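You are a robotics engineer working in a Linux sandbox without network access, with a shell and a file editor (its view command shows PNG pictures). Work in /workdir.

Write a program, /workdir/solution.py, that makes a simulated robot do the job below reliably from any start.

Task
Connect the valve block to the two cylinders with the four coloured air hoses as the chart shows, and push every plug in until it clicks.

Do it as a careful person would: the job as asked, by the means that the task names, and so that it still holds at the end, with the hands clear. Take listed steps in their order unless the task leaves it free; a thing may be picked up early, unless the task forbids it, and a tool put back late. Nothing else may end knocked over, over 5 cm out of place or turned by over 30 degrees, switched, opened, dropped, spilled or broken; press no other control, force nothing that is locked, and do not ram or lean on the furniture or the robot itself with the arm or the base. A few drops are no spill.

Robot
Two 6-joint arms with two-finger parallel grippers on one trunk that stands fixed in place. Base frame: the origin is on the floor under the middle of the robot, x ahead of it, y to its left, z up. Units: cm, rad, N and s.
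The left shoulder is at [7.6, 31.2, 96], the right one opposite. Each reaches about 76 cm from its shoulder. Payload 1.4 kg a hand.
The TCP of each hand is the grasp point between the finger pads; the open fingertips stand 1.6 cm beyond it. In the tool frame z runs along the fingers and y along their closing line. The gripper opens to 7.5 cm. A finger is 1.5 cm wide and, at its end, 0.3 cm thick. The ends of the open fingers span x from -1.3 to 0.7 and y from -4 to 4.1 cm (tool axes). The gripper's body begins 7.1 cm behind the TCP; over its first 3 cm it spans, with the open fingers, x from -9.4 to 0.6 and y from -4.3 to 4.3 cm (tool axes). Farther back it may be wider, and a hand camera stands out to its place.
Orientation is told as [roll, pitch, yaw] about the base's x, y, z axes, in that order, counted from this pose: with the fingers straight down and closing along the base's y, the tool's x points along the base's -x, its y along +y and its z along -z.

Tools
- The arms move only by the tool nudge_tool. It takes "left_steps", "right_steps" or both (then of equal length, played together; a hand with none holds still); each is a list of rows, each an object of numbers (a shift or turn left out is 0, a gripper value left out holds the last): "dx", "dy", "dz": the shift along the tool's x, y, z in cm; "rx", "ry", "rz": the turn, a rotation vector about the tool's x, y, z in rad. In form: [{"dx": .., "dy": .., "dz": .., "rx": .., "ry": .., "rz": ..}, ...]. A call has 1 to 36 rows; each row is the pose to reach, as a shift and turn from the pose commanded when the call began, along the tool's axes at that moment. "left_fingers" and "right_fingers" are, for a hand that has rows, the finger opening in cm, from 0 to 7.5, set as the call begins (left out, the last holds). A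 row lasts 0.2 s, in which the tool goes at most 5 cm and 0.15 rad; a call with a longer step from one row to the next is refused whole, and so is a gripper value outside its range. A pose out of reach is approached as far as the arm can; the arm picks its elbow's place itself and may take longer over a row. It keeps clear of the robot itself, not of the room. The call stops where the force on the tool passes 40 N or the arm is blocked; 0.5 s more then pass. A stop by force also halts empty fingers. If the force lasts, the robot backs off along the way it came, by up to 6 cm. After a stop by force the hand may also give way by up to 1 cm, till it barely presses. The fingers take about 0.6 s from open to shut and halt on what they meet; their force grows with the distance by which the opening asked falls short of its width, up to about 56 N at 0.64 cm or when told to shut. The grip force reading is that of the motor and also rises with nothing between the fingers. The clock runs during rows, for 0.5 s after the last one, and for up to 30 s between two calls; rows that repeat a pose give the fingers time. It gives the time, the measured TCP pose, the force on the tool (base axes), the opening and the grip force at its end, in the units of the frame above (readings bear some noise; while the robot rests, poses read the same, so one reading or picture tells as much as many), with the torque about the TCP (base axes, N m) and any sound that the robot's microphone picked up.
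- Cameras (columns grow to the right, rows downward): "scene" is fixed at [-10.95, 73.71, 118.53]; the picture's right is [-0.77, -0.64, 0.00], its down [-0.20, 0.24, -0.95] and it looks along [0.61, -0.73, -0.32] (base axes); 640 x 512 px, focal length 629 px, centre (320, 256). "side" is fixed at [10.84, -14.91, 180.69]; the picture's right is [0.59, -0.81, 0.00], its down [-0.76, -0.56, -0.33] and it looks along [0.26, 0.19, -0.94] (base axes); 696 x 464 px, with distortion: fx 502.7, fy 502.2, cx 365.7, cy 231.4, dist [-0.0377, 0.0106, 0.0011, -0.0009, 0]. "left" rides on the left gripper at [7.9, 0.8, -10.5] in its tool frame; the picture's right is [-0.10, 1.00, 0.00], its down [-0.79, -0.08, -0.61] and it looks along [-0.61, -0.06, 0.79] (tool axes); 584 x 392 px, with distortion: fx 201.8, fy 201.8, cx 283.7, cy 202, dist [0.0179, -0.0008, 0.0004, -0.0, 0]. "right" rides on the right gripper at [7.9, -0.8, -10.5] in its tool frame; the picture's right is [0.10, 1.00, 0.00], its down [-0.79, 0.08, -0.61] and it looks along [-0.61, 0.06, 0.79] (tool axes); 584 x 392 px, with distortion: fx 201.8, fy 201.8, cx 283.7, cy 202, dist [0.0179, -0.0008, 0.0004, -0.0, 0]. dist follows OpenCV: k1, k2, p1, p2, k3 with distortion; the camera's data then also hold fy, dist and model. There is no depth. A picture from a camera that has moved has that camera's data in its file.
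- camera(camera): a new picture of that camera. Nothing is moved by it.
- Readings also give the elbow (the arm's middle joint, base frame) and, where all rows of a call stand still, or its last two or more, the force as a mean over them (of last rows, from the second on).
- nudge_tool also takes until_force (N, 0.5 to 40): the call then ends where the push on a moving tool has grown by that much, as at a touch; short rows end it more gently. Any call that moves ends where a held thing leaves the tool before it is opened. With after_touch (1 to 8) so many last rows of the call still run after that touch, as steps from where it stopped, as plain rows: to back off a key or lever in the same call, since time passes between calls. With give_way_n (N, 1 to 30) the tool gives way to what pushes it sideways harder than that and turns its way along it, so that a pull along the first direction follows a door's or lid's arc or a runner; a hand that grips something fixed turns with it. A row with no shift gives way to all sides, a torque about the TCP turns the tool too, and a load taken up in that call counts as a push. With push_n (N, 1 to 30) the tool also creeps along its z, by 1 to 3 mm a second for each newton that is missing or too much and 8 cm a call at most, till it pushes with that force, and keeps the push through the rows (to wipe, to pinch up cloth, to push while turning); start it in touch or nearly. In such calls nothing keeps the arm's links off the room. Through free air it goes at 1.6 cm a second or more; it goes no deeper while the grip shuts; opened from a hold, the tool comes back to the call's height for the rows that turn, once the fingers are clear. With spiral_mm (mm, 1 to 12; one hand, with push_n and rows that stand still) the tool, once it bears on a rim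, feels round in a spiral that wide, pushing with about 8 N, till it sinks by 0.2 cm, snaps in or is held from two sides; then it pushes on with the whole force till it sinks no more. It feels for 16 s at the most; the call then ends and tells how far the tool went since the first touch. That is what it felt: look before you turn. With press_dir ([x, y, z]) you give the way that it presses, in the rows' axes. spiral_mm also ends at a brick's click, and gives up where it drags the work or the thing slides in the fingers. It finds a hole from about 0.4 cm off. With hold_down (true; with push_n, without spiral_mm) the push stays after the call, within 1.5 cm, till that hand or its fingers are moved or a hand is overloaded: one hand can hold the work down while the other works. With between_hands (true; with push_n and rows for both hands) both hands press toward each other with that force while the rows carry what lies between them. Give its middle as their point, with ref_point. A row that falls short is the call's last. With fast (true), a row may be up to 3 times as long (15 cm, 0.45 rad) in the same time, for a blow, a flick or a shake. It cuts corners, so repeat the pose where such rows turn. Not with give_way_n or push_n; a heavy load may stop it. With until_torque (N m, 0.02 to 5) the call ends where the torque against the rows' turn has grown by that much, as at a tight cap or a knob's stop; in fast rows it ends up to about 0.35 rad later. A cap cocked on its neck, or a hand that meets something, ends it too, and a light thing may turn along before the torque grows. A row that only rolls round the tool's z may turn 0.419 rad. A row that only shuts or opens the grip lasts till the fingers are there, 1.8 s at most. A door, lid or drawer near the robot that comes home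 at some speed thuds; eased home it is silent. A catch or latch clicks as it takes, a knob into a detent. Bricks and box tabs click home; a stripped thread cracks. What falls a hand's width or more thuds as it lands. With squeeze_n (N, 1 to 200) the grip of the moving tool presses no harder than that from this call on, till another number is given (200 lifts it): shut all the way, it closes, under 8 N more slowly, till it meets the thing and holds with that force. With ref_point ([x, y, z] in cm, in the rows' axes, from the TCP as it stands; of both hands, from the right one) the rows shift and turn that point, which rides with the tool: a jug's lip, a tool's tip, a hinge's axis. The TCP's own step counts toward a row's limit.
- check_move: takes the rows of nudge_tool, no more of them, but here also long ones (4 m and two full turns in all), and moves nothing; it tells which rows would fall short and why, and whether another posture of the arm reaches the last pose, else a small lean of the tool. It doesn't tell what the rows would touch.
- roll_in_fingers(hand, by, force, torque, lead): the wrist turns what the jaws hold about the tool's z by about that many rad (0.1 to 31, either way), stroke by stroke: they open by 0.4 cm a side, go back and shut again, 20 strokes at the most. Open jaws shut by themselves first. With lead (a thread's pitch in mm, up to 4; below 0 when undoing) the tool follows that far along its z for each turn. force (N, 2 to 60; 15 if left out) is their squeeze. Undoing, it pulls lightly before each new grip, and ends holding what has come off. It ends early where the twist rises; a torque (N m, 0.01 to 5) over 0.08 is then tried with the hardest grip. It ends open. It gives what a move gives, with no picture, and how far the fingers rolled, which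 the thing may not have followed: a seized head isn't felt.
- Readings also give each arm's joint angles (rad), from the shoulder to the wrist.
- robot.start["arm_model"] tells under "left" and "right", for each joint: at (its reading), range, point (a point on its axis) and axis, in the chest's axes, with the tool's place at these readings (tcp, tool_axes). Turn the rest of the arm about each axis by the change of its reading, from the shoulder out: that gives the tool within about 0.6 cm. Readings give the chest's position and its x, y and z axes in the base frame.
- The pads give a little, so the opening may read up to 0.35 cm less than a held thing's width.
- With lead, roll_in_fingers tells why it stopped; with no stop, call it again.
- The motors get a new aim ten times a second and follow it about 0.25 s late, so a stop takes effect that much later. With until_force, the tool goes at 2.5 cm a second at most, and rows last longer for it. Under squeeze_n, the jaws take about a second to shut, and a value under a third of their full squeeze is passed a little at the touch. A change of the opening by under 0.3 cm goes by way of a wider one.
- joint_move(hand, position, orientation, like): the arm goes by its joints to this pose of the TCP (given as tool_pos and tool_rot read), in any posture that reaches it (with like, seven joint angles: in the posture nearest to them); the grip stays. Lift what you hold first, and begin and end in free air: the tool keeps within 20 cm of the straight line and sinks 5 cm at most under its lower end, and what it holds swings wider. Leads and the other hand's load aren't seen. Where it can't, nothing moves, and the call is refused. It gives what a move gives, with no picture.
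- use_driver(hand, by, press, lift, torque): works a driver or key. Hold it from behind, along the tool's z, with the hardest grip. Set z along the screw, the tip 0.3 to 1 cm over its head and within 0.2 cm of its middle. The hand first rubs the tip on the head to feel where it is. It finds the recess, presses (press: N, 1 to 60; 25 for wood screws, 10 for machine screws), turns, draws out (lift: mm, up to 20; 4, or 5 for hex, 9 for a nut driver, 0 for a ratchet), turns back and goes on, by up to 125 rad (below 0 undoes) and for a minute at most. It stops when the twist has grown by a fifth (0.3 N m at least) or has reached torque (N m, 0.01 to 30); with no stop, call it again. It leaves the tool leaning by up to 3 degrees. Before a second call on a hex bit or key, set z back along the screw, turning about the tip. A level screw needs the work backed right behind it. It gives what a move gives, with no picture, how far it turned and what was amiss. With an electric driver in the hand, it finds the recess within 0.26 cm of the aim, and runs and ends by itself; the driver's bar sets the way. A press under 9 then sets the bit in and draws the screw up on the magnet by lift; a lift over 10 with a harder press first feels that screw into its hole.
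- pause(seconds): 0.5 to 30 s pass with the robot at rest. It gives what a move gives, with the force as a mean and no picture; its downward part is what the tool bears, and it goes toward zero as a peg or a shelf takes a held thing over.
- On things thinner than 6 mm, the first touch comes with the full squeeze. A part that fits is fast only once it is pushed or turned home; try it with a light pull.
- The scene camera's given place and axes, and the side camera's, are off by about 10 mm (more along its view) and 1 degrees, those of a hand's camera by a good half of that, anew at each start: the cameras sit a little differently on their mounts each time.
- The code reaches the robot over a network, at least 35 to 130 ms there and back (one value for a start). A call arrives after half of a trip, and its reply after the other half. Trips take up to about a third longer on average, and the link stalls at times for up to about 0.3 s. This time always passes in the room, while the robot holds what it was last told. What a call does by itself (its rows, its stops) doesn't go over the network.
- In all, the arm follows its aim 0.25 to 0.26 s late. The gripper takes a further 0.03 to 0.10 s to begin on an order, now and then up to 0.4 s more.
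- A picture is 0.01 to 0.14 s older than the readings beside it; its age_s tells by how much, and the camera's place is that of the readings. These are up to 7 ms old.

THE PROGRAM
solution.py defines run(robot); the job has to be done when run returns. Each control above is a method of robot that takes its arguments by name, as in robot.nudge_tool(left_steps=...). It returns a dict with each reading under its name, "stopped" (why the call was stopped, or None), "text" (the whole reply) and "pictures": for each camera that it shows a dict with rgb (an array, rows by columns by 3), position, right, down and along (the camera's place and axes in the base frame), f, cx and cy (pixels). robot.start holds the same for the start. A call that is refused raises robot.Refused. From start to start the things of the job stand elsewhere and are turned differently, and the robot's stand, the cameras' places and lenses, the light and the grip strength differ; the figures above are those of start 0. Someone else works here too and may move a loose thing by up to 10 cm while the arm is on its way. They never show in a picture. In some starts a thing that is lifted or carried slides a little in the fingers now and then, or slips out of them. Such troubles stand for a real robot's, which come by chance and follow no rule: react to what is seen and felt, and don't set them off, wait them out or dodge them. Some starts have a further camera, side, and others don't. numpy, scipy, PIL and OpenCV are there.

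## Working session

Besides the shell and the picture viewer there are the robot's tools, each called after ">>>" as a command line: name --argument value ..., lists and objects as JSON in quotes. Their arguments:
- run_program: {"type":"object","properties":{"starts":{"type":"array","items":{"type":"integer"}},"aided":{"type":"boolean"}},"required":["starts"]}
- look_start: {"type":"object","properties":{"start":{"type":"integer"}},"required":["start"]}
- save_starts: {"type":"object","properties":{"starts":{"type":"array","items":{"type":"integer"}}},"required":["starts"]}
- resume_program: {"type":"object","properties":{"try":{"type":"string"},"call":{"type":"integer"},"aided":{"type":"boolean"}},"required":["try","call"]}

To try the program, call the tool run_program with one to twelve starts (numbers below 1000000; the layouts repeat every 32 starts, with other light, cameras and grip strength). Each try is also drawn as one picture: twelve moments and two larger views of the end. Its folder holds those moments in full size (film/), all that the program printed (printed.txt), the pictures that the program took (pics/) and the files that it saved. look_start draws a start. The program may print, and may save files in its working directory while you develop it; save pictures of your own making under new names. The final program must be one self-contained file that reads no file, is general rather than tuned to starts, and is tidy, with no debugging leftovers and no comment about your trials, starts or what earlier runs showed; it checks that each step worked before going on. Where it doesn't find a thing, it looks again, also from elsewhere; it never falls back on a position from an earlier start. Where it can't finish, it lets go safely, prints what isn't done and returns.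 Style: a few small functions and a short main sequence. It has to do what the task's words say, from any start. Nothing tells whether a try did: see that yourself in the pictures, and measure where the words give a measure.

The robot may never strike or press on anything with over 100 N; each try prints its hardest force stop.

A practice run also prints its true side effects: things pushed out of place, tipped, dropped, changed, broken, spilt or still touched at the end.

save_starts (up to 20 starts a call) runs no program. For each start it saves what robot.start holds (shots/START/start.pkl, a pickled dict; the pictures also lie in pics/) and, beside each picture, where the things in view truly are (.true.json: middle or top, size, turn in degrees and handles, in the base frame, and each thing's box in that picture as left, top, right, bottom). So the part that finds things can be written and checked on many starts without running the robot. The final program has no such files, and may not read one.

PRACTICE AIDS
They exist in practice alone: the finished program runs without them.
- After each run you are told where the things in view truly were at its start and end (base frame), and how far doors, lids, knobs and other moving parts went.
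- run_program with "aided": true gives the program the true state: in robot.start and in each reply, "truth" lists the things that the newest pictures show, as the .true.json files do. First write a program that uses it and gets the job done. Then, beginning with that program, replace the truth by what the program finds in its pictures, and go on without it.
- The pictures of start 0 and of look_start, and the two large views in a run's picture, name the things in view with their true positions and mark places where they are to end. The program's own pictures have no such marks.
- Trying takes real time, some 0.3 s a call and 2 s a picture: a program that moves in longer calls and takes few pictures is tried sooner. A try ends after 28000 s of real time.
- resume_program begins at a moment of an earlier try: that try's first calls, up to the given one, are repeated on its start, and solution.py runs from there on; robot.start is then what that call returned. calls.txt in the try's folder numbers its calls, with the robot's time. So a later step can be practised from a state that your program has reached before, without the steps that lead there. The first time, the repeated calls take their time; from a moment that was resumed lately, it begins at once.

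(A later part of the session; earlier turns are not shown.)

```bash
cd /workdir; cat dev/src/4_job.py
```

```text
# ---------------------------------------------------------------- planning

Plan = namedtuple('Plan', 'arm plug grip port')
OPENING = 3.1
LEANS = 0.3, 0.45, 0.6, 0.15, 0, 0.75, -0.2
TURNS = 0, 0.4, -0.4, 0.7, -0.7, np.pi, np.pi + 0.5, np.pi - 0.5


class Job:
    """The arms, which ports each hose belongs in, which are done and where the hoses were last seen."""

    def __init__(self, robot):
        readings = dict(robot.start)
        self.arms = [Arm(robot, name, readings) for name in ('left', 'right')]
        self.arms[0].other, self.arms[1].other = self.arms[::-1]
        self.wiring, self.seated, self.seen, self.failed = {}, [], {}, []

    def open_ports(self, colour):
        """The hose's empty ports, the valve's first."""
        return [port for port in self.wiring[colour] if port not in self.seated]

    def overlap(self, points):
        """How deep the points lie in the table, the block, the chart or a seated plug."""
        boxes = [(-0.3, 6.5, 0, 21.4, 8.4), (0.3, 6.5, 0, 19.5, 13), (16, 45, 0, 26, 8), (20, 45, 0, 26, 29), (-99, 99, 0, 99, -0.2)]
        boxes += [box for port in self.seated for box in ((-3.1, 0, PORTS[port], 1.0, 5.4), (-6, 0, PORTS[port], 0.5, 4.8))]
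        x, y, z = points.T
        return max(np.min([x - x0, x1 - x, half - abs(y - middle), top - z], axis=0).max() for x0, x1, middle, half, top in boxes)

    def fits(self, arm, T, slack=0.0, opening=OPENING):
        """Whether the arm reaches this pose and its hand can come down to it without touching anything."""
        return self.overlap(apply(T, hand_hull(opening))) < slack and arm.reaches(T)

    def can_take(self, arm, plug, grip, slack=0.0):
        """Whether the hand fits there, and has not just failed there twice."""
        T = above(plug, PLUG_Z) @ grip
        return sum(np.linalg.norm(gap(T, tried) * [1, 1, 1, 4, 4, 4]) < 1.2 for tried in self.failed) < 2 and self.fits(arm, T, slack)


def hand_hull(opening):
    """Points that fill the fingers, the room between them, the gripper's body and the camera."""
    z = np.linspace(1.2, -6.5, 14)
    front, thick = np.interp(-z, (-1.2, 3.5, 5.5), (-0.5, -4.8, -9.2)), np.interp(-z, (-1.2, 2, 5), (0.3, 0.7, 2.1))
    fingers = [np.c_[0.7 + a * (front - 0.7), b * (opening / 2 + thick), z] for a in np.linspace(0, 1, 5) for b in np.linspace(-1, 1, 7)]
    body = [(x, y, -7) for x in (-9.4, -5, 0.8) for y in (-4.5, -2, 0, 2, 4.5)]
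    camera = [(x, y, z) for x, z in ((6.2, -9.2), (9.6, -9.2), (10.5, -12.5)) for y in (-3, -1, 1, 3)]
    return np.concatenate(fingers + [body, camera])


def grip_for(lean, turn=0.0, back=0.1, aside=0.0):
    """The hand's pose in a plug's frame."""
    return frame(turn=(0, 0, turn)) @ hand_pose((-back - 0.6 * lean, aside, 0.7), 0, lean)


def port_pose(port, depth=1.6, offset=(0, 0)):
    """A plug's pose on a port's axis with its tip that deep."""
    return frame((depth - PLUG_TIP, PORTS[port] + offset[0], PORT_Z + offset[1]))


def levelled(T):
    return posed(T[:3, 3], heading(T), np.arcsin(T[2, 0]))


def next_plug(job, colour, plugs):
    """The plug that belongs in the hose's next port, so that its two legs will not cross."""
    ports = job.open_ports(colour)
    if len(plugs) < 2:
        return plugs
    ahead = plugs[0][:3, 0] + plugs[1][:3, 0]
    left_first = sorted(plugs, key=lambda plug: ahead[1] * plug[0, 3] - ahead[0] * plug[1, 3])
    return [left_first[PORTS[ports[0]] < PORTS[ports[1]]]]


def nearest_first(job, place):
    return sorted(job.arms, key=lambda arm: -arm.side * (place[1] + arm.x[1]))


def reaches_port(arm, port, grip):
    return arm.reaches(port_pose(port) @ grip) and arm.reaches(port_pose(port, -4) @ grip)


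def plan_insertion(job, port, plugs):
    """A grip with which one arm takes a plug from the table straight into the port."""
    grips = [grip_for(lean, 0, back, aside) for aside in (0, 0.3, -0.3) for back in (0.1, 0.4) for lean in (0.65, 0.75, 0.58)]
    for plug, slack, arm, grip in product(plugs, (-0.15, 0.15), nearest_first(job, (0, PORTS[port])), grips):
        if job.can_take(arm, plug, grip, slack) and reaches_port(arm, port, grip):
            return Plan(arm, plug, grip, port)


def plan_move(job, plugs):
    """Any grip on a plug's body, to lay it in a better place."""
    for turn, lean, plug in product(TURNS, LEANS, plugs):
        for arm in nearest_first(job, plug[:2, 3]):
            if job.can_take(arm, plug, grip_for(lean, turn)):
                return Plan(arm, plug, grip_for(lean, turn), None)


def plan_tug(job, colour, pic, plugs):
    """A grip on a free stretch of the hose itself: near a plug, but behind any hose that lies across it."""
    wishes = [(plug, plug @ frame((-max(4.5, covered(pic, colour, plug) + 2.5), 0, 0))) for plug in plugs]
    options = []
    for point in hose_points(pic, colour):
        cost, ahead = abs(point[0, 3] + 14), 13
        if wishes:
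            plug, wish = min(wishes, key=lambda pair: distance(pair[1], point))
            point = point @ frame(turn=(0, 0, np.pi * (gap(point, plug)[0] < 0)))
            cost, ahead = distance(wish, point) + abs(gap(plug, point)[1]) + abs(gap(point, plug)[1]), distance(plug, point)
        seated_leg = any(abs(point[1, 3] - PORTS[port]) < 3 and point[0, 3] > -14 for port in job.wiring[colour] if port in job.seated)
        cost += 60 * clutter(pic, pic.others[None], point, 0.9) + 5 * seated_leg
        options += [(cost + 5 * abs(turn), point @ frame((ahead, 0, 0.4)), ahead, turn) for turn in TURNS[:6] if ahead > 3.4]
    for (_, plug, ahead, turn), lean in product(sorted(options, key=lambda option: option[0]), LEANS[:5]):
        grip = hand_pose((-ahead, 0, 0.5), turn, lean)
        for arm in nearest_first(job, plug[:2, 3]):
            if job.can_take(arm, plug, grip):
                return Plan(arm, plug, grip, None)


def plan_step(job, colour, pic, plugs):
    """What to do next with a hose: plug it in if possible, else lay it down better."""
    ports, wanted = job.open_ports(colour), next_plug(job, colour, plugs)

    def clear(plugs):
        return [plug for plug in plugs if len(ports) == 1 or is_clear(pic, plug) and not covered(pic, colour, plug)]
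    return (plan_insertion(job, ports[0], clear(wanted)) or plan_move(job, clear(plugs)) or plan_tug(job, colour, pic, plugs)
            or plan_insertion(job, ports[0], wanted) or plan_move(job, plugs))


def rest_place(job, colour, arm, grip, pic=None):
    """Where to lay a plug so that a hand can take it from there into its port, and the hose does not spring away."""
    ports, ends = job.open_ports(colour), [PORTS[port] for port in job.wiring[colour]]
    takers = [taker for taker in job.arms if reaches_port(taker, ports[0], grip_for(0.75))]
    if len(ports) == 1:
        span = 2 * PORTS[ports[0]] - sum(ends)
        target = -3.2 - 0.2 * abs(span), PORTS[ports[0]] - 0.37 * span
    else:
        target = (-4, 31 * arm.side) if arm in takers else (-8, np.mean(ends))
    places = [posed((target[0] + dx, target[1] + dy, PLUG_Z + 0.2), yaw)
              for dx in (0, -3, 4, 8) for dy in np.arange(-12, 12.1, 1.5) for yaw in (0, -0.5, 0.5, -1.1, 1.1, -1.7, 1.7)]

    def cost(place):
        crowded = max(clutter(pic, pic.others[colour], place @ frame((0, side, 0)), 0) for side in (-1, 1)) if pic else 0
        return np.hypot(*(place[:2, 3] - target)) + 8 * abs(heading(place)) + 30 * crowded
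    places = [place for place in sorted(places, key=cost)
              if (place @ grip)[0, 3] > -19 and job.overlap(apply(place, ring(4, 1, 6) * [1, 2, 1])) < 0]
    for picky, place in product((True, False), places):
        if job.fits(arm, place @ grip) and (not picky or any(job.fits(taker, place @ grip_for(0.65)) for taker in takers)):
            return place
    return posed((*(arm.pose() @ inv(grip))[:2, 3], PLUG_Z + 0.2), heading(arm.pose() @ inv(grip)))


# ---------------------------------------------------------------- finding the plugs

def free_plugs(job, pic, colour):
    """The plugs of this colour that lie on the table in the picture, the surest first."""
    found, elsewhere = [], [port_pose(port) for port in job.wiring[colour] if port in job.seated]
    elsewhere += [arm.pose() @ arm.held for arm in job.arms if arm.held is not None]
    for spot in thick_spots(pic, colour):
        sight = unit(spot - pic.pose[:3, 3])
        if all(np.linalg.norm(np.cross(plug[:3, 3] - spot, sight)) > 1.6 for plug in elsewhere):
            error, plug = fit_spot(pic, colour, spot)
            if error < 0.3:
                found.append((error, levelled(plug)))
    plugs = [plug for _, plug in sorted(found, key=lambda f: f[0])]
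    return [plug for k, plug in enumerate(plugs) if all(distance(plug, surer) > 1.7 for surer in plugs[:k])][:len(job.open_ports(colour))]


def view(job, place, height, arms=None):
    """Brings a camera over a place and takes a picture, if either arm can."""
    for back, lean in ((3, 0.15), (8, 0.4), (15, 0.65)):
        for arm in arms or sorted(nearest_first(job, place), key=lambda arm: arm.parked):
            yaw = arm.bearing(place) / 2
            T = posed((*place[:2], 0), yaw) @ hand_pose((-back, 0, height), 0, lean)
            if job.fits(arm, T, opening=7.5):
                arm.travel(T, fingers=7.5)
                return arm.look()


def study(job, colour):
    """Views the place where a hose was seen from up to three sides: the picture with the most free plugs, and those."""
    place, best = job.seen.pop(colour), (None, [])
    for offset, height in (((0, 0), 13), ((-4, 3), 15), ((3, -3), 17)):
        pic = view(job, place + offset, height)
        plugs = free_plugs(job, pic, colour) if pic else []
        if len(plugs) > len(best[1]):
            best = pic, plugs
            place = job.seen[colour] = np.mean([plug[:2, 3] for plug in plugs], axis=0)
        if len(plugs) == len(job.open_ports(colour)):
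            break
    return best


def locate(job, colour):
    """A close picture of a hose and its free plugs. It begins where they were last seen, then searches the table."""
    last = job.seen.get(colour, np.zeros(2))
    places = sorted(product((-18, -6, 10), (-38, -20, 0, 20, 38)), key=lambda place: np.hypot(*(last - place)))
    hose = []
    for k, place in enumerate([None] + places):
        if place:
            pic = view(job, place, 19)
            note_hoses(job, pic, [colour])
            hose = max(hose, hose_points(pic, colour) if pic else [], key=len)
        if colour in job.seen:
            pic, plugs = study(job, colour)
            if plugs:
                return pic, plugs
        if k >= 6 and len(hose) > 12:
            break
    return view(job, np.median([T[:2, 3] for T in hose], axis=0), 16) if hose else None, []


def note_hoses(job, pic, colours):
    for colour in colours if pic else ():
        plugs = free_plugs(job, pic, colour)
        if plugs:
            job.seen[colour] = np.mean([plug[:2, 3] for plug in plugs], axis=0)


def refind(pic, colour, plug, turning):
    """The plug's pose from a close picture, or None where it no longer lies there."""
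    error, T = fit_outline(pic, colour, inv(pic.pose) @ plug, np.r_[1, 1, 0.4, turning * np.array([0.1, 0.1, 0.3])])
    if error < 0.5:
        return levelled(pic.pose @ T)


# ---------------------------------------------------------------- handling

def close_in(job, colour, plan):
    """Lowers the open hand towards the plug, keeping it in view; gives its pose unless it is gone."""
    arm, plug, grip, _ = plan
    for rise, turning in ((8, 1), (4, 1), (1.5, 0)):
        (arm.travel if rise == 8 else arm.go)(frame((0, 0, rise)) @ plug @ frame((-rise / 4, 0, 0)) @ grip, fingers=OPENING)
        plug = refind(arm.look(), colour, plug, turning)
        if plug is None or not job.fits(arm, above(plug, PLUG_Z) @ grip, 0.45):
            return None
        if rise == 4 and abs(plug[2, 0]) < 0.08:
            plug = posed(plug[:3, 3], heading(plug))
    return plug


def take(job, colour, plan):
    """Grips the plug or its hose as planned; tells whether it is held."""
    arm, plug, grip, port = plan
    on_body = np.linalg.norm(grip[:2, 3]) < 1.5
    if on_body:
        plug = close_in(job, colour, plan)
    else:
        arm.travel(above(plug @ grip, 6), fingers=OPENING)
    if plug is not None and arm.go(plug @ grip, step=0.6):
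        width = arm.grip(0)
        arm.held = inv(arm.pose()) @ plug
        if (1.5 < width < 2.2 if on_body else 0.15 < width < 0.8) and (port is None or measure_held(arm, colour, True)):
            return True
    job.failed.append(above(plan.plug, PLUG_Z) @ grip)
    let_go(arm)
    return False


def unrolled(held):
    """A plug's pose in the hand without its roll, which does not matter to a port."""
    ahead = unit(held[:3, 0])
    up = unit(np.cross(ahead, (0, 1, 0)))
    T = frame(held[:3, 3])
    T[:3, :3] = np.c_[ahead, np.cross(up, ahead), up]
    return T


def measure_held(arm, colour, fresh=False):
    """Updates the held plug's pose in the hand from a new picture; gives that picture unless the plug is gone."""
    pic, eye = arm.look(), arm.eye()
    if arm.get('grip_width') < 1.4:
        return None
    if fresh:
        arm.held = unrolled(np.diag([1, 0, 1, 1]) @ arm.held)
    fixed, start = np.array([0.7, 0.15, 0.5, 0.1, 0.008, 0.008]), inv(eye) @ arm.held
    score, T = fit_edges(pic, start, fixed)
    if fresh or score < 0.33 or np.linalg.norm(pic.pixels(T[:3, 3]) - pic.pixels(start[:3, 3])) > 2:
        _, start = fit_outline(pic, colour, start, np.array([0.7, 0.15, 0.5, 0.1, 0.002 if fresh else 0.15, 0.002]))
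        score, T = max([(score, T)] + [fit_edges(pic, start @ frame(turn=(roll, 0, 0)), fixed) for roll in (0, np.pi / 6)], key=lambda fit: fit[0])
    if score > 0.27:
        arm.held = unrolled(eye @ T)
        return pic


def let_go(arm):
    arm.held = None
    arm.grip(OPENING)
    T = arm.pose()
    arm.go(frame((-0.5, 0, 4)) @ T, above(frame((-3, 0, 4)) @ T))


def aloft(arm, x, y, z, lean):
    """A pose of the hand above a place, turned or drawn in as far as the arm's reach demands."""
    options = [hand_pose((x, y + pull * np.sign(30 * arm.side - y), z), arm.bearing((x, y)) * turn, lean)
               for pull in (0, 3, 6, 9, 12) for turn in (0, 0.3, 0.6, 1)]
    return next((T for T in options if arm.reaches(T)), options[-1])


def draw_out(job, plan):
    """Draws the held plug backwards along the table, from under whatever lies over it; a snag ends that early."""
    arm, plug, grip, _ = plan
    for length in (3.5, 2) if np.linalg.norm(grip[:2, 3]) < 1.5 else (9, 6, 3):
        T = frame(-length * plug[:3, 0] * (1, 1, 0) + (0, 0, 0.8)) @ arm.pose()
        if T[0, 3] > -20 and job.fits(arm, T, 0.2):
            arm.go(T, step=0.5, until_force=18)
            return


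def carry(arm, there):
    """Brings the hand to a pose, low over the table where the block allows it."""
    here = arm.pose()
    height = 11 if max(here[0, 3], there[0, 3]) < 0 else 20
    arm.go(above(here, 7), above(here, height), above(there, height), there, step=2.5)


def swing(arm, there, landing):
    """Lifts the whole hose over the others by its plug, and lowers it at y = `landing` on the way to a pose."""
    x, y = arm.pose()[:2, 3]
    arm.go(above(arm.pose(), 8), aloft(arm, min(x, 10), y, 30, 1.2), aloft(arm, min(x, 6), y, 51, 1.75), aloft(arm, -5, y, 51, 1.75))
    arm.go(aloft(arm, -5, landing, 51, 1.75), step=2.5)
    arm.go(*[aloft(arm, -5, landing, 51, 1.75)] * 4, aloft(arm, -5, landing, 40, 1.75), step=1.5)
    arm.go(aloft(arm, -5, landing, 32, 1.4), aloft(arm, -7, (landing + there[1, 3]) / 2, 20, 1.0), there, step=2.5)


def lay_down(job, colour, arm, grip):
    """Lays the held plug on a free spot of the table."""
    place = rest_place(job, colour, arm, grip)
    if len(job.open_ports(colour)) == 2 and np.linalg.norm(grip[:2, 3]) < 12 and grip[1, 1] > 0:
        swing(arm, above(place @ grip, 11), place[1, 3])
    else:
        carry(arm, above(place @ grip, 11))
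    place = rest_place(job, colour, arm, grip, arm.look())
    arm.go(above(place @ grip, 6), step=2.5)
    arm.go(place @ grip, step=1)
    job.seen[colour] = place[:2, 3]


def bring_to_port(job, colour, arm, port):
    """Brings the held plug in front of its port; tells whether the other leg lies on the side of its own port."""
    there = port_pose(port, -4.5, (0, 1)) @ inv(arm.held)
    span = sum(PORTS[other] - PORTS[port] for other in job.open_ports(colour))
    if not span:
        carry(arm, there)
        return True
    landing = PORTS[port] + span / 6
    swing(arm, above(there, 12), landing)
    others = free_plugs(job, arm.look(), colour)
    job.seen[colour] = others[0][:2, 3] if others else np.array([-7, landing + 6 * np.sign(span)])
    arm.go(there, step=2)
    return (job.seen[colour][1] - PORTS[port]) * np.sign(span) > -2


def push(arm, *strokes):
    """Moves the held plug through poses, each with a force to press with; tells whether nothing blocked the hand."""
    path, offset = [arm.aim], arm.to_read(strokes[0][0] @ inv(arm.held)) @ arm.held @ inv(strokes[0][0])
    for k, (goal, force) in enumerate(strokes):
        last, T = path[-1], arm.strained(offset @ goal @ inv(arm.held), np.array(force, float))
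        n = int(np.ceil(max(np.linalg.norm(gap(last, T)[:3]) / (3 if k else 0.35), np.linalg.norm(gap(last, T)[3:]) / 0.13, 0.5)))
        path += [last @ shift(gap(last, T) * i / n) for i in range(1, n + 1)]
    return arm.follow(path[1:])


def tip_in_port(arm, colour, port):
    """The held plug's tip relative to the port's mouth, from a new picture; None if the plug is lost."""
    pic = measure_held(arm, colour)
    if pic:
        return apply(pic.tool @ arm.held, (PLUG_TIP, 0, 0)) - (0, PORTS[port], PORT_Z)


def line_up(job, colour, arm, port, offset):
    """Creeps up to the port's mouth in steps that all lead forward, so that the joints' friction stays the same.

    It gives up where the plug has slid so far in the fingers that they would meet the block.
    """
    for depth in (-2.8, -2.0, -1.3, -0.8, -0.45):
        arm.go(port_pose(port, depth, offset) @ inv(arm.held), step=0.6)
        if depth in (-2.8, -1.3) and (tip_in_port(arm, colour, port) is None or not job.fits(arm, port_pose(port) @ inv(arm.held), 0.7, 1.9)):
            return False
    return True


def press_home(arm, colour, port):
    """Pushes ever harder, for as long as the plug sits in the hole; tells whether it clicked."""
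    for top in (22, 26, 29):
        tip = tip_in_port(arm, colour, port)
        if tip is None or tip[0] < 0.45 and (top > 22 or np.linalg.norm(tip[1:]) > 0.3):
            break
        push(arm, *[(port_pose(port, 1.2, tip[1:]), (f, 0, 0)) for f in (4, 10, 15, top - 3, top, top, top, 10, 1)])
        if arm.clicked:
            break
    return arm.clicked


def feel_for_hole(arm, port, dy, dz):
    """Sets the tip on the port and stirs it, pressing lightly; tells whether nothing blocked the hand."""
    stir = [(port_pose(port, 0.4, (dy, 0)), (4, 1.5 * np.sin(a), 1.5 * np.cos(a))) for a in np.arange(10) * 2 * np.pi / 5]
    return push(arm, (port_pose(port, 1.0, (dy, dz)), (0, 0, 0)), *stir, *[(port_pose(port, 0.8, (dy, 0)), (f, 0, 0)) for f in (5, 5, 1)])


def back_off(arm, colour, port):
    """Pulls the plug lightly away from the port; tells whether it came, or is fast there after all."""
    push(arm, (port_pose(port, -3.6), (0, 0, 0)))
    tip = tip_in_port(arm, colour, port)
    fast = tip is not None and tip[0] > 1.2
    if fast:
        push(arm, (port_pose(port), (0, 0, 0)))
    return not fast


def plug_in(job, colour, arm, port):
    """Feels for the hole, then pushes the plug home; tells whether it is seated.

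    A tip that meets the rim slides downwards as the wrist gives way, so it is aimed above the hole.
    """
    for dy, dz in ((0, 0.3), (0, 0.5), (0.2, 0.3), (-0.2, 0.3), (0, 0.8), (0, 0), (0.35, 0.5), (-0.35, 0.5)):
        if not line_up(job, colour, arm, port, (dy, dz)):
            break
        unblocked = feel_for_hole(arm, port, dy, dz)
        if arm.clicked or unblocked and press_home(arm, colour, port) or not back_off(arm, colour, port):
            return True
        if not unblocked:
            break
    return False


def deliver(job, colour, plan):
    """Puts the held plug into its port, or else on the table, and lets go of it."""
    arm, plug, grip, port = plan
    arm.clicked = seated = False
    try:
        draw_out(job, plan)
        seated = port and bring_to_port(job, colour, arm, port) and plug_in(job, colour, arm, port)
        if not seated:
            lay_down(job, colour, arm, grip)
        job.failed = []
    except Mishap:
        job.failed.append(above(plug, PLUG_Z) @ grip)
        job.seen[colour] = arm.pose()[:2, 3]
    if seated or port and arm.clicked:
        job.seated.append(port)
    let_go(arm)


def connect(job, colour):
    """Works on one hose until both its plugs are seated."""
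    job.failed = []
    for _ in range(16):
        if not job.open_ports(colour):
            return
        pic, plugs = locate(job, colour)
        plan = pic and plan_step(job, colour, pic, plugs)
        if not plan:
            return
        if take(job, colour, plan):
            deliver(job, colour, plan)


def read_chart(job, arm):
    for x, y, z in ((3, 0, 24), (0, 8, 26), (5, -6, 22), (-4, 0, 28), (6, 12, 24)):
        arm.travel(aloft(arm, x, y * arm.side, z, 1.1), fingers=7.5)
        wiring = read_wiring(arm.look())
        if wiring:
            return wiring
    raise Unfinished('the chart could not be read')


def looks_seated(pic, colour, port):
    error, T = fit_outline(pic, colour, inv(pic.pose) @ port_pose(port), np.array([0.5, 0.01, 0.01, 0.3, 0.002, 0.002]))
    return error < 0.4 and distance(pic.pose @ T, port_pose(port)) < 0.5


def inspect(job):
    """Takes the ports whose plugs are no longer seen in them off the list of seated ones."""
    doubtful = [(colour, port) for colour, ports in job.wiring.items() for port in ports if port in job.seated]
    for y in (10, -10, 0, 18, -18):
        if any(abs(PORTS[port] - y) < 12 for _, port in doubtful):
            pic = view(job, (0, y), 18)
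            doubtful = [(colour, port) for colour, port in doubtful if not (pic and looks_seated(pic, colour, port))]
    for _, port in doubtful:
        job.seated.remove(port)


def survey(job):
    for arm in job.arms:
        calibrate(arm)
        job.wiring = job.wiring or read_chart(job, arm)
        note_hoses(job, view(job, (0, 32 * arm.side), 20, [arm]), [colour for colour in COLOURS if colour not in job.seen])


def withdraw(job):
    for arm in job.arms:
        if arm.held is not None:
            let_go(arm)
        arm.park()


def run(robot):
    job = Job(robot)
    try:
        survey(job)
        for _ in range(3):
            for colour in sorted(COLOURS, key=lambda colour: -np.ptp([PORTS[port] for port in job.wiring[colour]])):
                connect(job, colour)
            inspect(job)
            if len(job.seated) == len(PORTS):
                break
    except (Unfinished, robot.Refused) as reason:
        print('Stopped:', reason)
    withdraw(job)
    missing = [port for port in PORTS if port not in job.seated]
    print('Not connected: port ' + ', '.join(missing) if missing else 'All eight plugs clicked home.')
```

```bash
cd /workdir; cat dev/src/1_base.py
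```

```text
"""Plugs the four air hoses into the valve block and the two cylinders as the chart shows.

Places are in the block's frame, in cm: the origin lies on the table under the middle of the valve
block's face, x points into that face and y to the left. A plug's frame lies in the middle of its
hexagonal body, with x towards its tip.
"""
from collections import Counter, namedtuple
from functools import cached_property
from itertools import groupby, product

import cv2
import numpy as np
from scipy.spatial.transform import Rotation

TABLE = 74.0
PORT_Z = 4.5
PORTS = {'A': 18.8, 'B': 13.2, '1': 6.3, '2': 2.1, '3': -2.1, '4': -6.3, 'C': -13.2, 'D': -18.8}
HUES = {'red': (1, 14), 'yellow': (49, 9), 'green': (140, 25), 'blue': (221, 13), 'brass': (38, 14)}
COLOURS = ('red', 'yellow', 'green', 'blue')
PLUG_Z, PLUG_TIP = 0.9, 3.4
DOWN = np.diag([-1.0, 1.0, -1.0])


class Unfinished(Exception):
    """The job cannot go on."""


class Mishap(Exception):
    """What a hand holds has left its fingers, or is caught somewhere."""


# ---------------------------------------------------------------- geometry

def spin(turn):
    return cv2.Rodrigues(np.asarray(turn, float))[0]


def frame(pos=(0, 0, 0), turn=(0, 0, 0)):
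    T = np.eye(4)
    T[:3, :3], T[:3, 3] = spin(turn), pos
    return T


def inv(T):
    back = np.eye(4)
    back[:3, :3], back[:3, 3] = T[:3, :3].T, -T[:3, 3] @ T[:3, :3]
    return back


def apply(T, points):
    return np.asarray(points, float) @ T[:3, :3].T + T[:3, 3]


def shift(x):
    return frame(x[:3], x[3:6])


def gap(A, B):
    """The shift and turn from pose A to pose B, in A's axes."""
    D = inv(A) @ B
    return np.r_[D[:3, 3], Rotation.from_matrix(D[:3, :3]).as_rotvec()]


def hinge(point, turn):
    T = frame(turn=turn)
    T[:3, 3] = point - T[:3, :3] @ point
    return T


def heading(T):
    return np.arctan2(T[1, 0], T[0, 0])


def distance(A, B):
    return np.linalg.norm(A[:3, 3] - B[:3, 3])


def posed(pos, yaw, pitch=0.0):
    return frame(pos, (0, 0, yaw)) @ frame(turn=(0, -pitch, 0))


def hand_pose(pos, yaw, lean):
    """The fingers point down, leaning by `lean` towards the direction `yaw`."""
    T = posed(pos, yaw, lean)
    T[:3, :3] = T[:3, :3] @ DOWN
    return T


def unit(v):
    return v / (np.linalg.norm(v, axis=-1, keepdims=True) + 1e-9)


def solve(residual, n, steps=6, eps=1e-3, trust=None):
    """Least squares over n unknowns that are scaled to a prior of mean 0 and spread 1.

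    With `trust`, the residual comes in rows, and those much longer than 1 lose their weight.
    """
    z = np.zeros(n)
    for _ in range(steps):
        r = residual(z)
        weights = 1 if trust is None else (trust / np.sqrt(1 + (r ** 2).sum(1)))[:, None]
        J = np.array([(weights * (residual(z + d) - r)).ravel() / eps for d in np.eye(n) * eps]).T
        information = J.T @ J + np.eye(n)
        step = np.linalg.solve(information, J.T @ (weights * r).ravel() + z)
        z = z - step
        if abs(step).max() < 0.01:
            break
    return z, information


# ---------------------------------------------------------------- pictures

class Picture:
    """A white-balanced picture with its lens; `pose` is the camera's place in the block's frame."""

    def __init__(self, raw):
        self.K = np.array([[raw['f'], 0, raw['cx']], [0, raw.get('fy', raw['f']), raw['cy']], [0, 0, 1.0]])
        self.dist = np.array(raw.get('dist', np.zeros(5)), float)
        rgb = raw['rgb'].astype(np.float32)
        grey = rgb.mean(2)
        self.rgb = rgb / np.median(rgb[(np.ptp(rgb, axis=2) < 0.3 * grey) & (grey > np.percentile(grey, 40))], axis=0)
        u, _, v = np.linalg.svd(np.array([raw['right'], raw['down'], raw['along']], float).T)
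        self.read = frame(raw['position'])
        self.read[:3, :3] = u @ v
        self.pose = self.tool = None

    def pixels(self, points):
        """Projects points given in the camera's frame."""
        x, y = np.moveaxis(points[..., :2] / np.maximum(points[..., 2:], 1e-3), -1, 0)
        k1, k2, p1, p2, k3 = self.dist
        r = np.minimum(x * x + y * y, 6)
        g = 1 + r * (k1 + r * (k2 + r * k3))
        flat = np.stack([x * g + 2 * p1 * x * y + p2 * (r + 2 * x * x), y * g + p1 * (r + 2 * y * y) + 2 * p2 * x * y], -1)
        return flat * self.K.diagonal()[:2] + self.K[:2, 2]

    def on_plane(self, pixels, z):
        """Where the pixels' rays meet the level plane at height z, and at which depth."""
        rays = cv2.undistortPoints(np.array(pixels, float).reshape(-1, 1, 2), self.K, self.dist)[:, 0]
        rays = np.c_[rays, np.ones(len(rays))] @ self.pose[:3, :3].T
        depth = (z - self.pose[2, 3]) / np.minimum(rays[:, 2], -1e-3)
        return self.pose[:3, 3] + rays * depth[:, None], depth

    def sample(self, points, image=None):
        """The picture's values at a two-dimensional array of points given in the camera's frame."""
        return pick_up(self.rgb if image is None else image, self.pixels(points))

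    @cached_property
    def maps(self):
        """For each hose colour, brass and black: its share in each pixel."""
        rgb = cv2.GaussianBlur(self.rgb, (0, 0), 0.5)
        top, chroma = rgb.max(2), np.ptp(rgb, axis=2)
        hue = cv2.cvtColor(rgb, cv2.COLOR_RGB2HSV)[..., 0]
        vivid = np.clip((chroma / (top + 0.08) - 0.3) / 0.1, 0, 1)
        maps = {'black': np.clip((0.5 - top) / 0.15, 0, 1) * np.clip((0.2 - chroma) / 0.08, 0, 1)}
        for name, (middle, width) in HUES.items():
            like = np.clip((width - abs((hue - middle + 180) % 360 - 180)) / 4 + 0.5, 0, 1)
            peak = cv2.dilate(like * vivid * chroma, np.ones((5, 5), np.uint8))
            maps[name] = like * np.clip(2 * chroma / np.maximum(peak, 0.1) - 0.5, 0, 1) * np.clip(peak / 0.1 - 0.5, 0, 1)
        return maps

    @cached_property
    def others(self):
        """For each hose colour: where the other hoses show. For None: where any hose does."""
        return {colour: cv2.dilate(np.max([self.maps[name] for name in COLOURS if name != colour], axis=0), np.ones((3, 3)))
                for colour in (*COLOURS, None)}


def pick_up(image, pixels, how=cv2.INTER_LINEAR):
    return cv2.remap(image, pixels.astype(np.float32), None, how)


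# ---------------------------------------------------------------- the block's face

BODIES = (('CLAMP', 16, 5.0, 4.2, (0.27, 0.27, 0.27)), ('VALVES', 0, 8.9, 4.5, (1.0, 1.0, 1.0)), ('LIFT', -16, 5.0, 2.5, (0.33, 0.58, 0.64)))
MARKS = ([(y, PORT_Z, 1.2, 1.2) for y in PORTS.values()] + [(y, PORT_Z + 2.3, 1.1, 1.1) for y in PORTS.values()]
         + [(body[1] + d, PORT_Z - 3.2, 1.3, 0.9) for body in BODIES for d in (-2.8, 0, 2.8)])


def draw_face(scale, n=40):
    """The front of the valve block and the cylinders, at `scale` pixels a cm."""
    image = np.full((round(9.5 * n), 44 * n, 3), 0.85, np.float32)

    def at(y, z):
        return int(round((22 - y) * n - 0.5)), int(round((8.5 - z) * n - 0.5))

    def plate(y, z, w, h, colour):
        cv2.rectangle(image, at(y + w / 2, z + h / 2), at(y - w / 2, z - h / 2), colour, -1)

    def write(text, y, z, w, h):
        ink = cv2.putText(np.zeros((120, 100 * len(text)), np.uint8), text, (10, 100), cv2.FONT_HERSHEY_SIMPLEX, 3, 255, 12)
        a, b, c, d = cv2.boundingRect(ink)
        ink = cv2.resize(ink[b:b + d, a:a + c], (round(w * n), round(h * n)), interpolation=cv2.INTER_AREA)
        u, v = at(y + w / 2, z + h / 2)
        image[v:v + ink.shape[0], u:u + ink.shape[1]] *= 1 - 0.8 * ink[..., None] / 255

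    for name, y, half, width, colour in BODIES:
        plate(y, 4, 2 * half, 8, colour)
        plate(y, PORT_Z - 3.15, 7, 1.35, (1.25,) * 3)
        write(name, y, PORT_Z - 3.15, width, 0.85)
    for name, y in PORTS.items():
        plate(y, PORT_Z + 2.3, 1.7, 1.7, (1.3,) * 3)
        write(name, y, PORT_Z + 2.3, 0.75 if name.isdigit() else 1.0, 1.1)
        ring = [at(y + 1.1 * np.sin(a), PORT_Z + 1.1 * np.cos(a)) for a in np.arange(6) * np.pi / 3]
        cv2.fillPoly(image, [np.array(ring)], (1.0, 0.78, 0.36))
        cv2.circle(image, at(y, PORT_Z), round(0.6 * n), (1.0 if name.isdigit() else 0.6,) * 3, -1)
        cv2.circle(image, at(y, PORT_Z), round(0.42 * n), (0.22,) * 3, -1)
    return cv2.resize(image, (44 * scale, round(9.5 * scale)), interpolation=cv2.INTER_AREA)


FACE = cv2.GaussianBlur(draw_face(10), (0, 0), 0.8)


def face_grid(scale, margin_y, margin_z):
    y = 22 + margin_y - (np.arange(round((44 + 2 * margin_y) * scale)) + 0.5) / scale
    z = 8.5 + margin_z - (np.arange(round((9.5 + 2 * margin_z) * scale)) + 0.5) / scale
    Y, Z = np.meshgrid(y, z)
    return np.stack([0 * Y, Y, Z], -1)


def search_face(pic):
    """The block's rough pose in the camera's frame, from a search over the table."""
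    face, grid, blurred = cv2.GaussianBlur(draw_face(2), (0, 0), 0.5), face_grid(2, 20, 12), cv2.GaussianBlur(pic.rgb, (0, 0), 1.3)
    found = []
    for x in np.arange(41, 66, 1.5):
        for yaw in np.radians(np.arange(-20, 21, 5)):
            for roll in np.radians(np.arange(-6, 7, 3)):
                T = inv(pic.read) @ frame((x, 0, TABLE), (roll, 0, yaw))
                _, score, _, (u, v) = cv2.minMaxLoc(cv2.matchTemplate(pic.sample(apply(T, grid), blurred), face, cv2.TM_CCOEFF_NORMED))
                found.append((score, T @ frame((0, 20 - u / 2, 12 - v / 2))))
    return max(found, key=lambda f: f[0])[1]


def summit(a, b, c):
    return 0.5 * (a - c) / (a - 2 * b + c - 1e-9)


def match_marks(pic, T, reach):
    """The ports, labels and plates that show within `reach` of where T puts them, and their pixels."""
    n = round(10 * reach)
    flat = pic.sample(apply(T, face_grid(10, n / 10, n / 10)))
    marks, seen = [], []
    for y, z, w, h in MARKS:
        a, b, c, d = (round(10 * v) for v in (22 - y - w, 22 - y + w, 8.5 - z - h, 8.5 - z + h))
        scores = cv2.matchTemplate(flat[c:d + 2 * n, a:b + 2 * n], FACE[c:d, a:b], cv2.TM_CCOEFF_NORMED)
        _, score, _, (u, v) = cv2.minMaxLoc(scores)
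        if score > 0.6 and 0 < u < 2 * n and 0 < v < 2 * n:
            marks.append((0, y, z))
            seen.append((0, y - (u + summit(*scores[v, u - 1:u + 2]) - n) / 10, z - (v + summit(*scores[v - 1:v + 2, u]) - n) / 10))
    return np.reshape(marks, (-1, 3)), pic.pixels(apply(T, np.reshape(seen, (-1, 3))))


def track_face(pic, guess, spread, reaches):
    """The marks of the face that agree on one camera pose near the guess, and their pixels."""
    T, spread = guess, np.repeat(spread, 3)
    for reach in reaches:
        marks, pixels = match_marks(pic, T, reach)
        if len(marks) < 4:
            return marks, pixels
        z, _ = solve(lambda z: (pic.pixels(apply(shift(z * spread) @ guess, marks)) - pixels) / (0.4 + reach / 2), 6, 15, trust=1.5)
        T = shift(z * spread) @ guess
    good = np.linalg.norm(pic.pixels(apply(T, marks)) - pixels, axis=1) < 1.3
    return marks[good], pixels[good]


# ---------------------------------------------------------------- the chart

def chart_rows(pic):
    """The colours of the thin upright lines on white, from left to right, along rows across the chart."""
    y, z = np.meshgrid(np.arange(40, -40, -0.2), np.arange(0, 30, 0.2))
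    for slope in np.arange(-0.15, 0.16, 0.03):
        points = apply(inv(pic.pose), np.stack([20 + 0.4 * z, y, z + slope * y], -1))
        paper = cv2.morphologyEx(pic.sample(points).min(2), cv2.MORPH_CLOSE, np.ones((1, 9))) > 0.8
        shares = np.array([np.full(y.shape, 0.3)] + [pic.sample(points, pic.maps[colour]) * paper for colour in COLOURS])
        for row in shares.argmax(0):
            runs = [(COLOURS[k - 1], len(list(run))) for k, run in groupby(row) if k]
            if all(width < 7 for _, width in runs):
                yield tuple(colour for colour, _ in runs)


def read_wiring(pic):
    """Each colour's two ports. The chart draws the ports in a row, in the order of the block, with a line under each."""
    votes = Counter(row for row in chart_rows(pic) if sorted(row) == sorted(2 * COLOURS)).most_common(2) + [(None, 0)] * 2
    if votes[0][1] >= 4 + 3 * votes[1][1]:
        return {colour: sorted(port for port, line in zip(PORTS, votes[0][0]) if line == colour) for colour in COLOURS}
```

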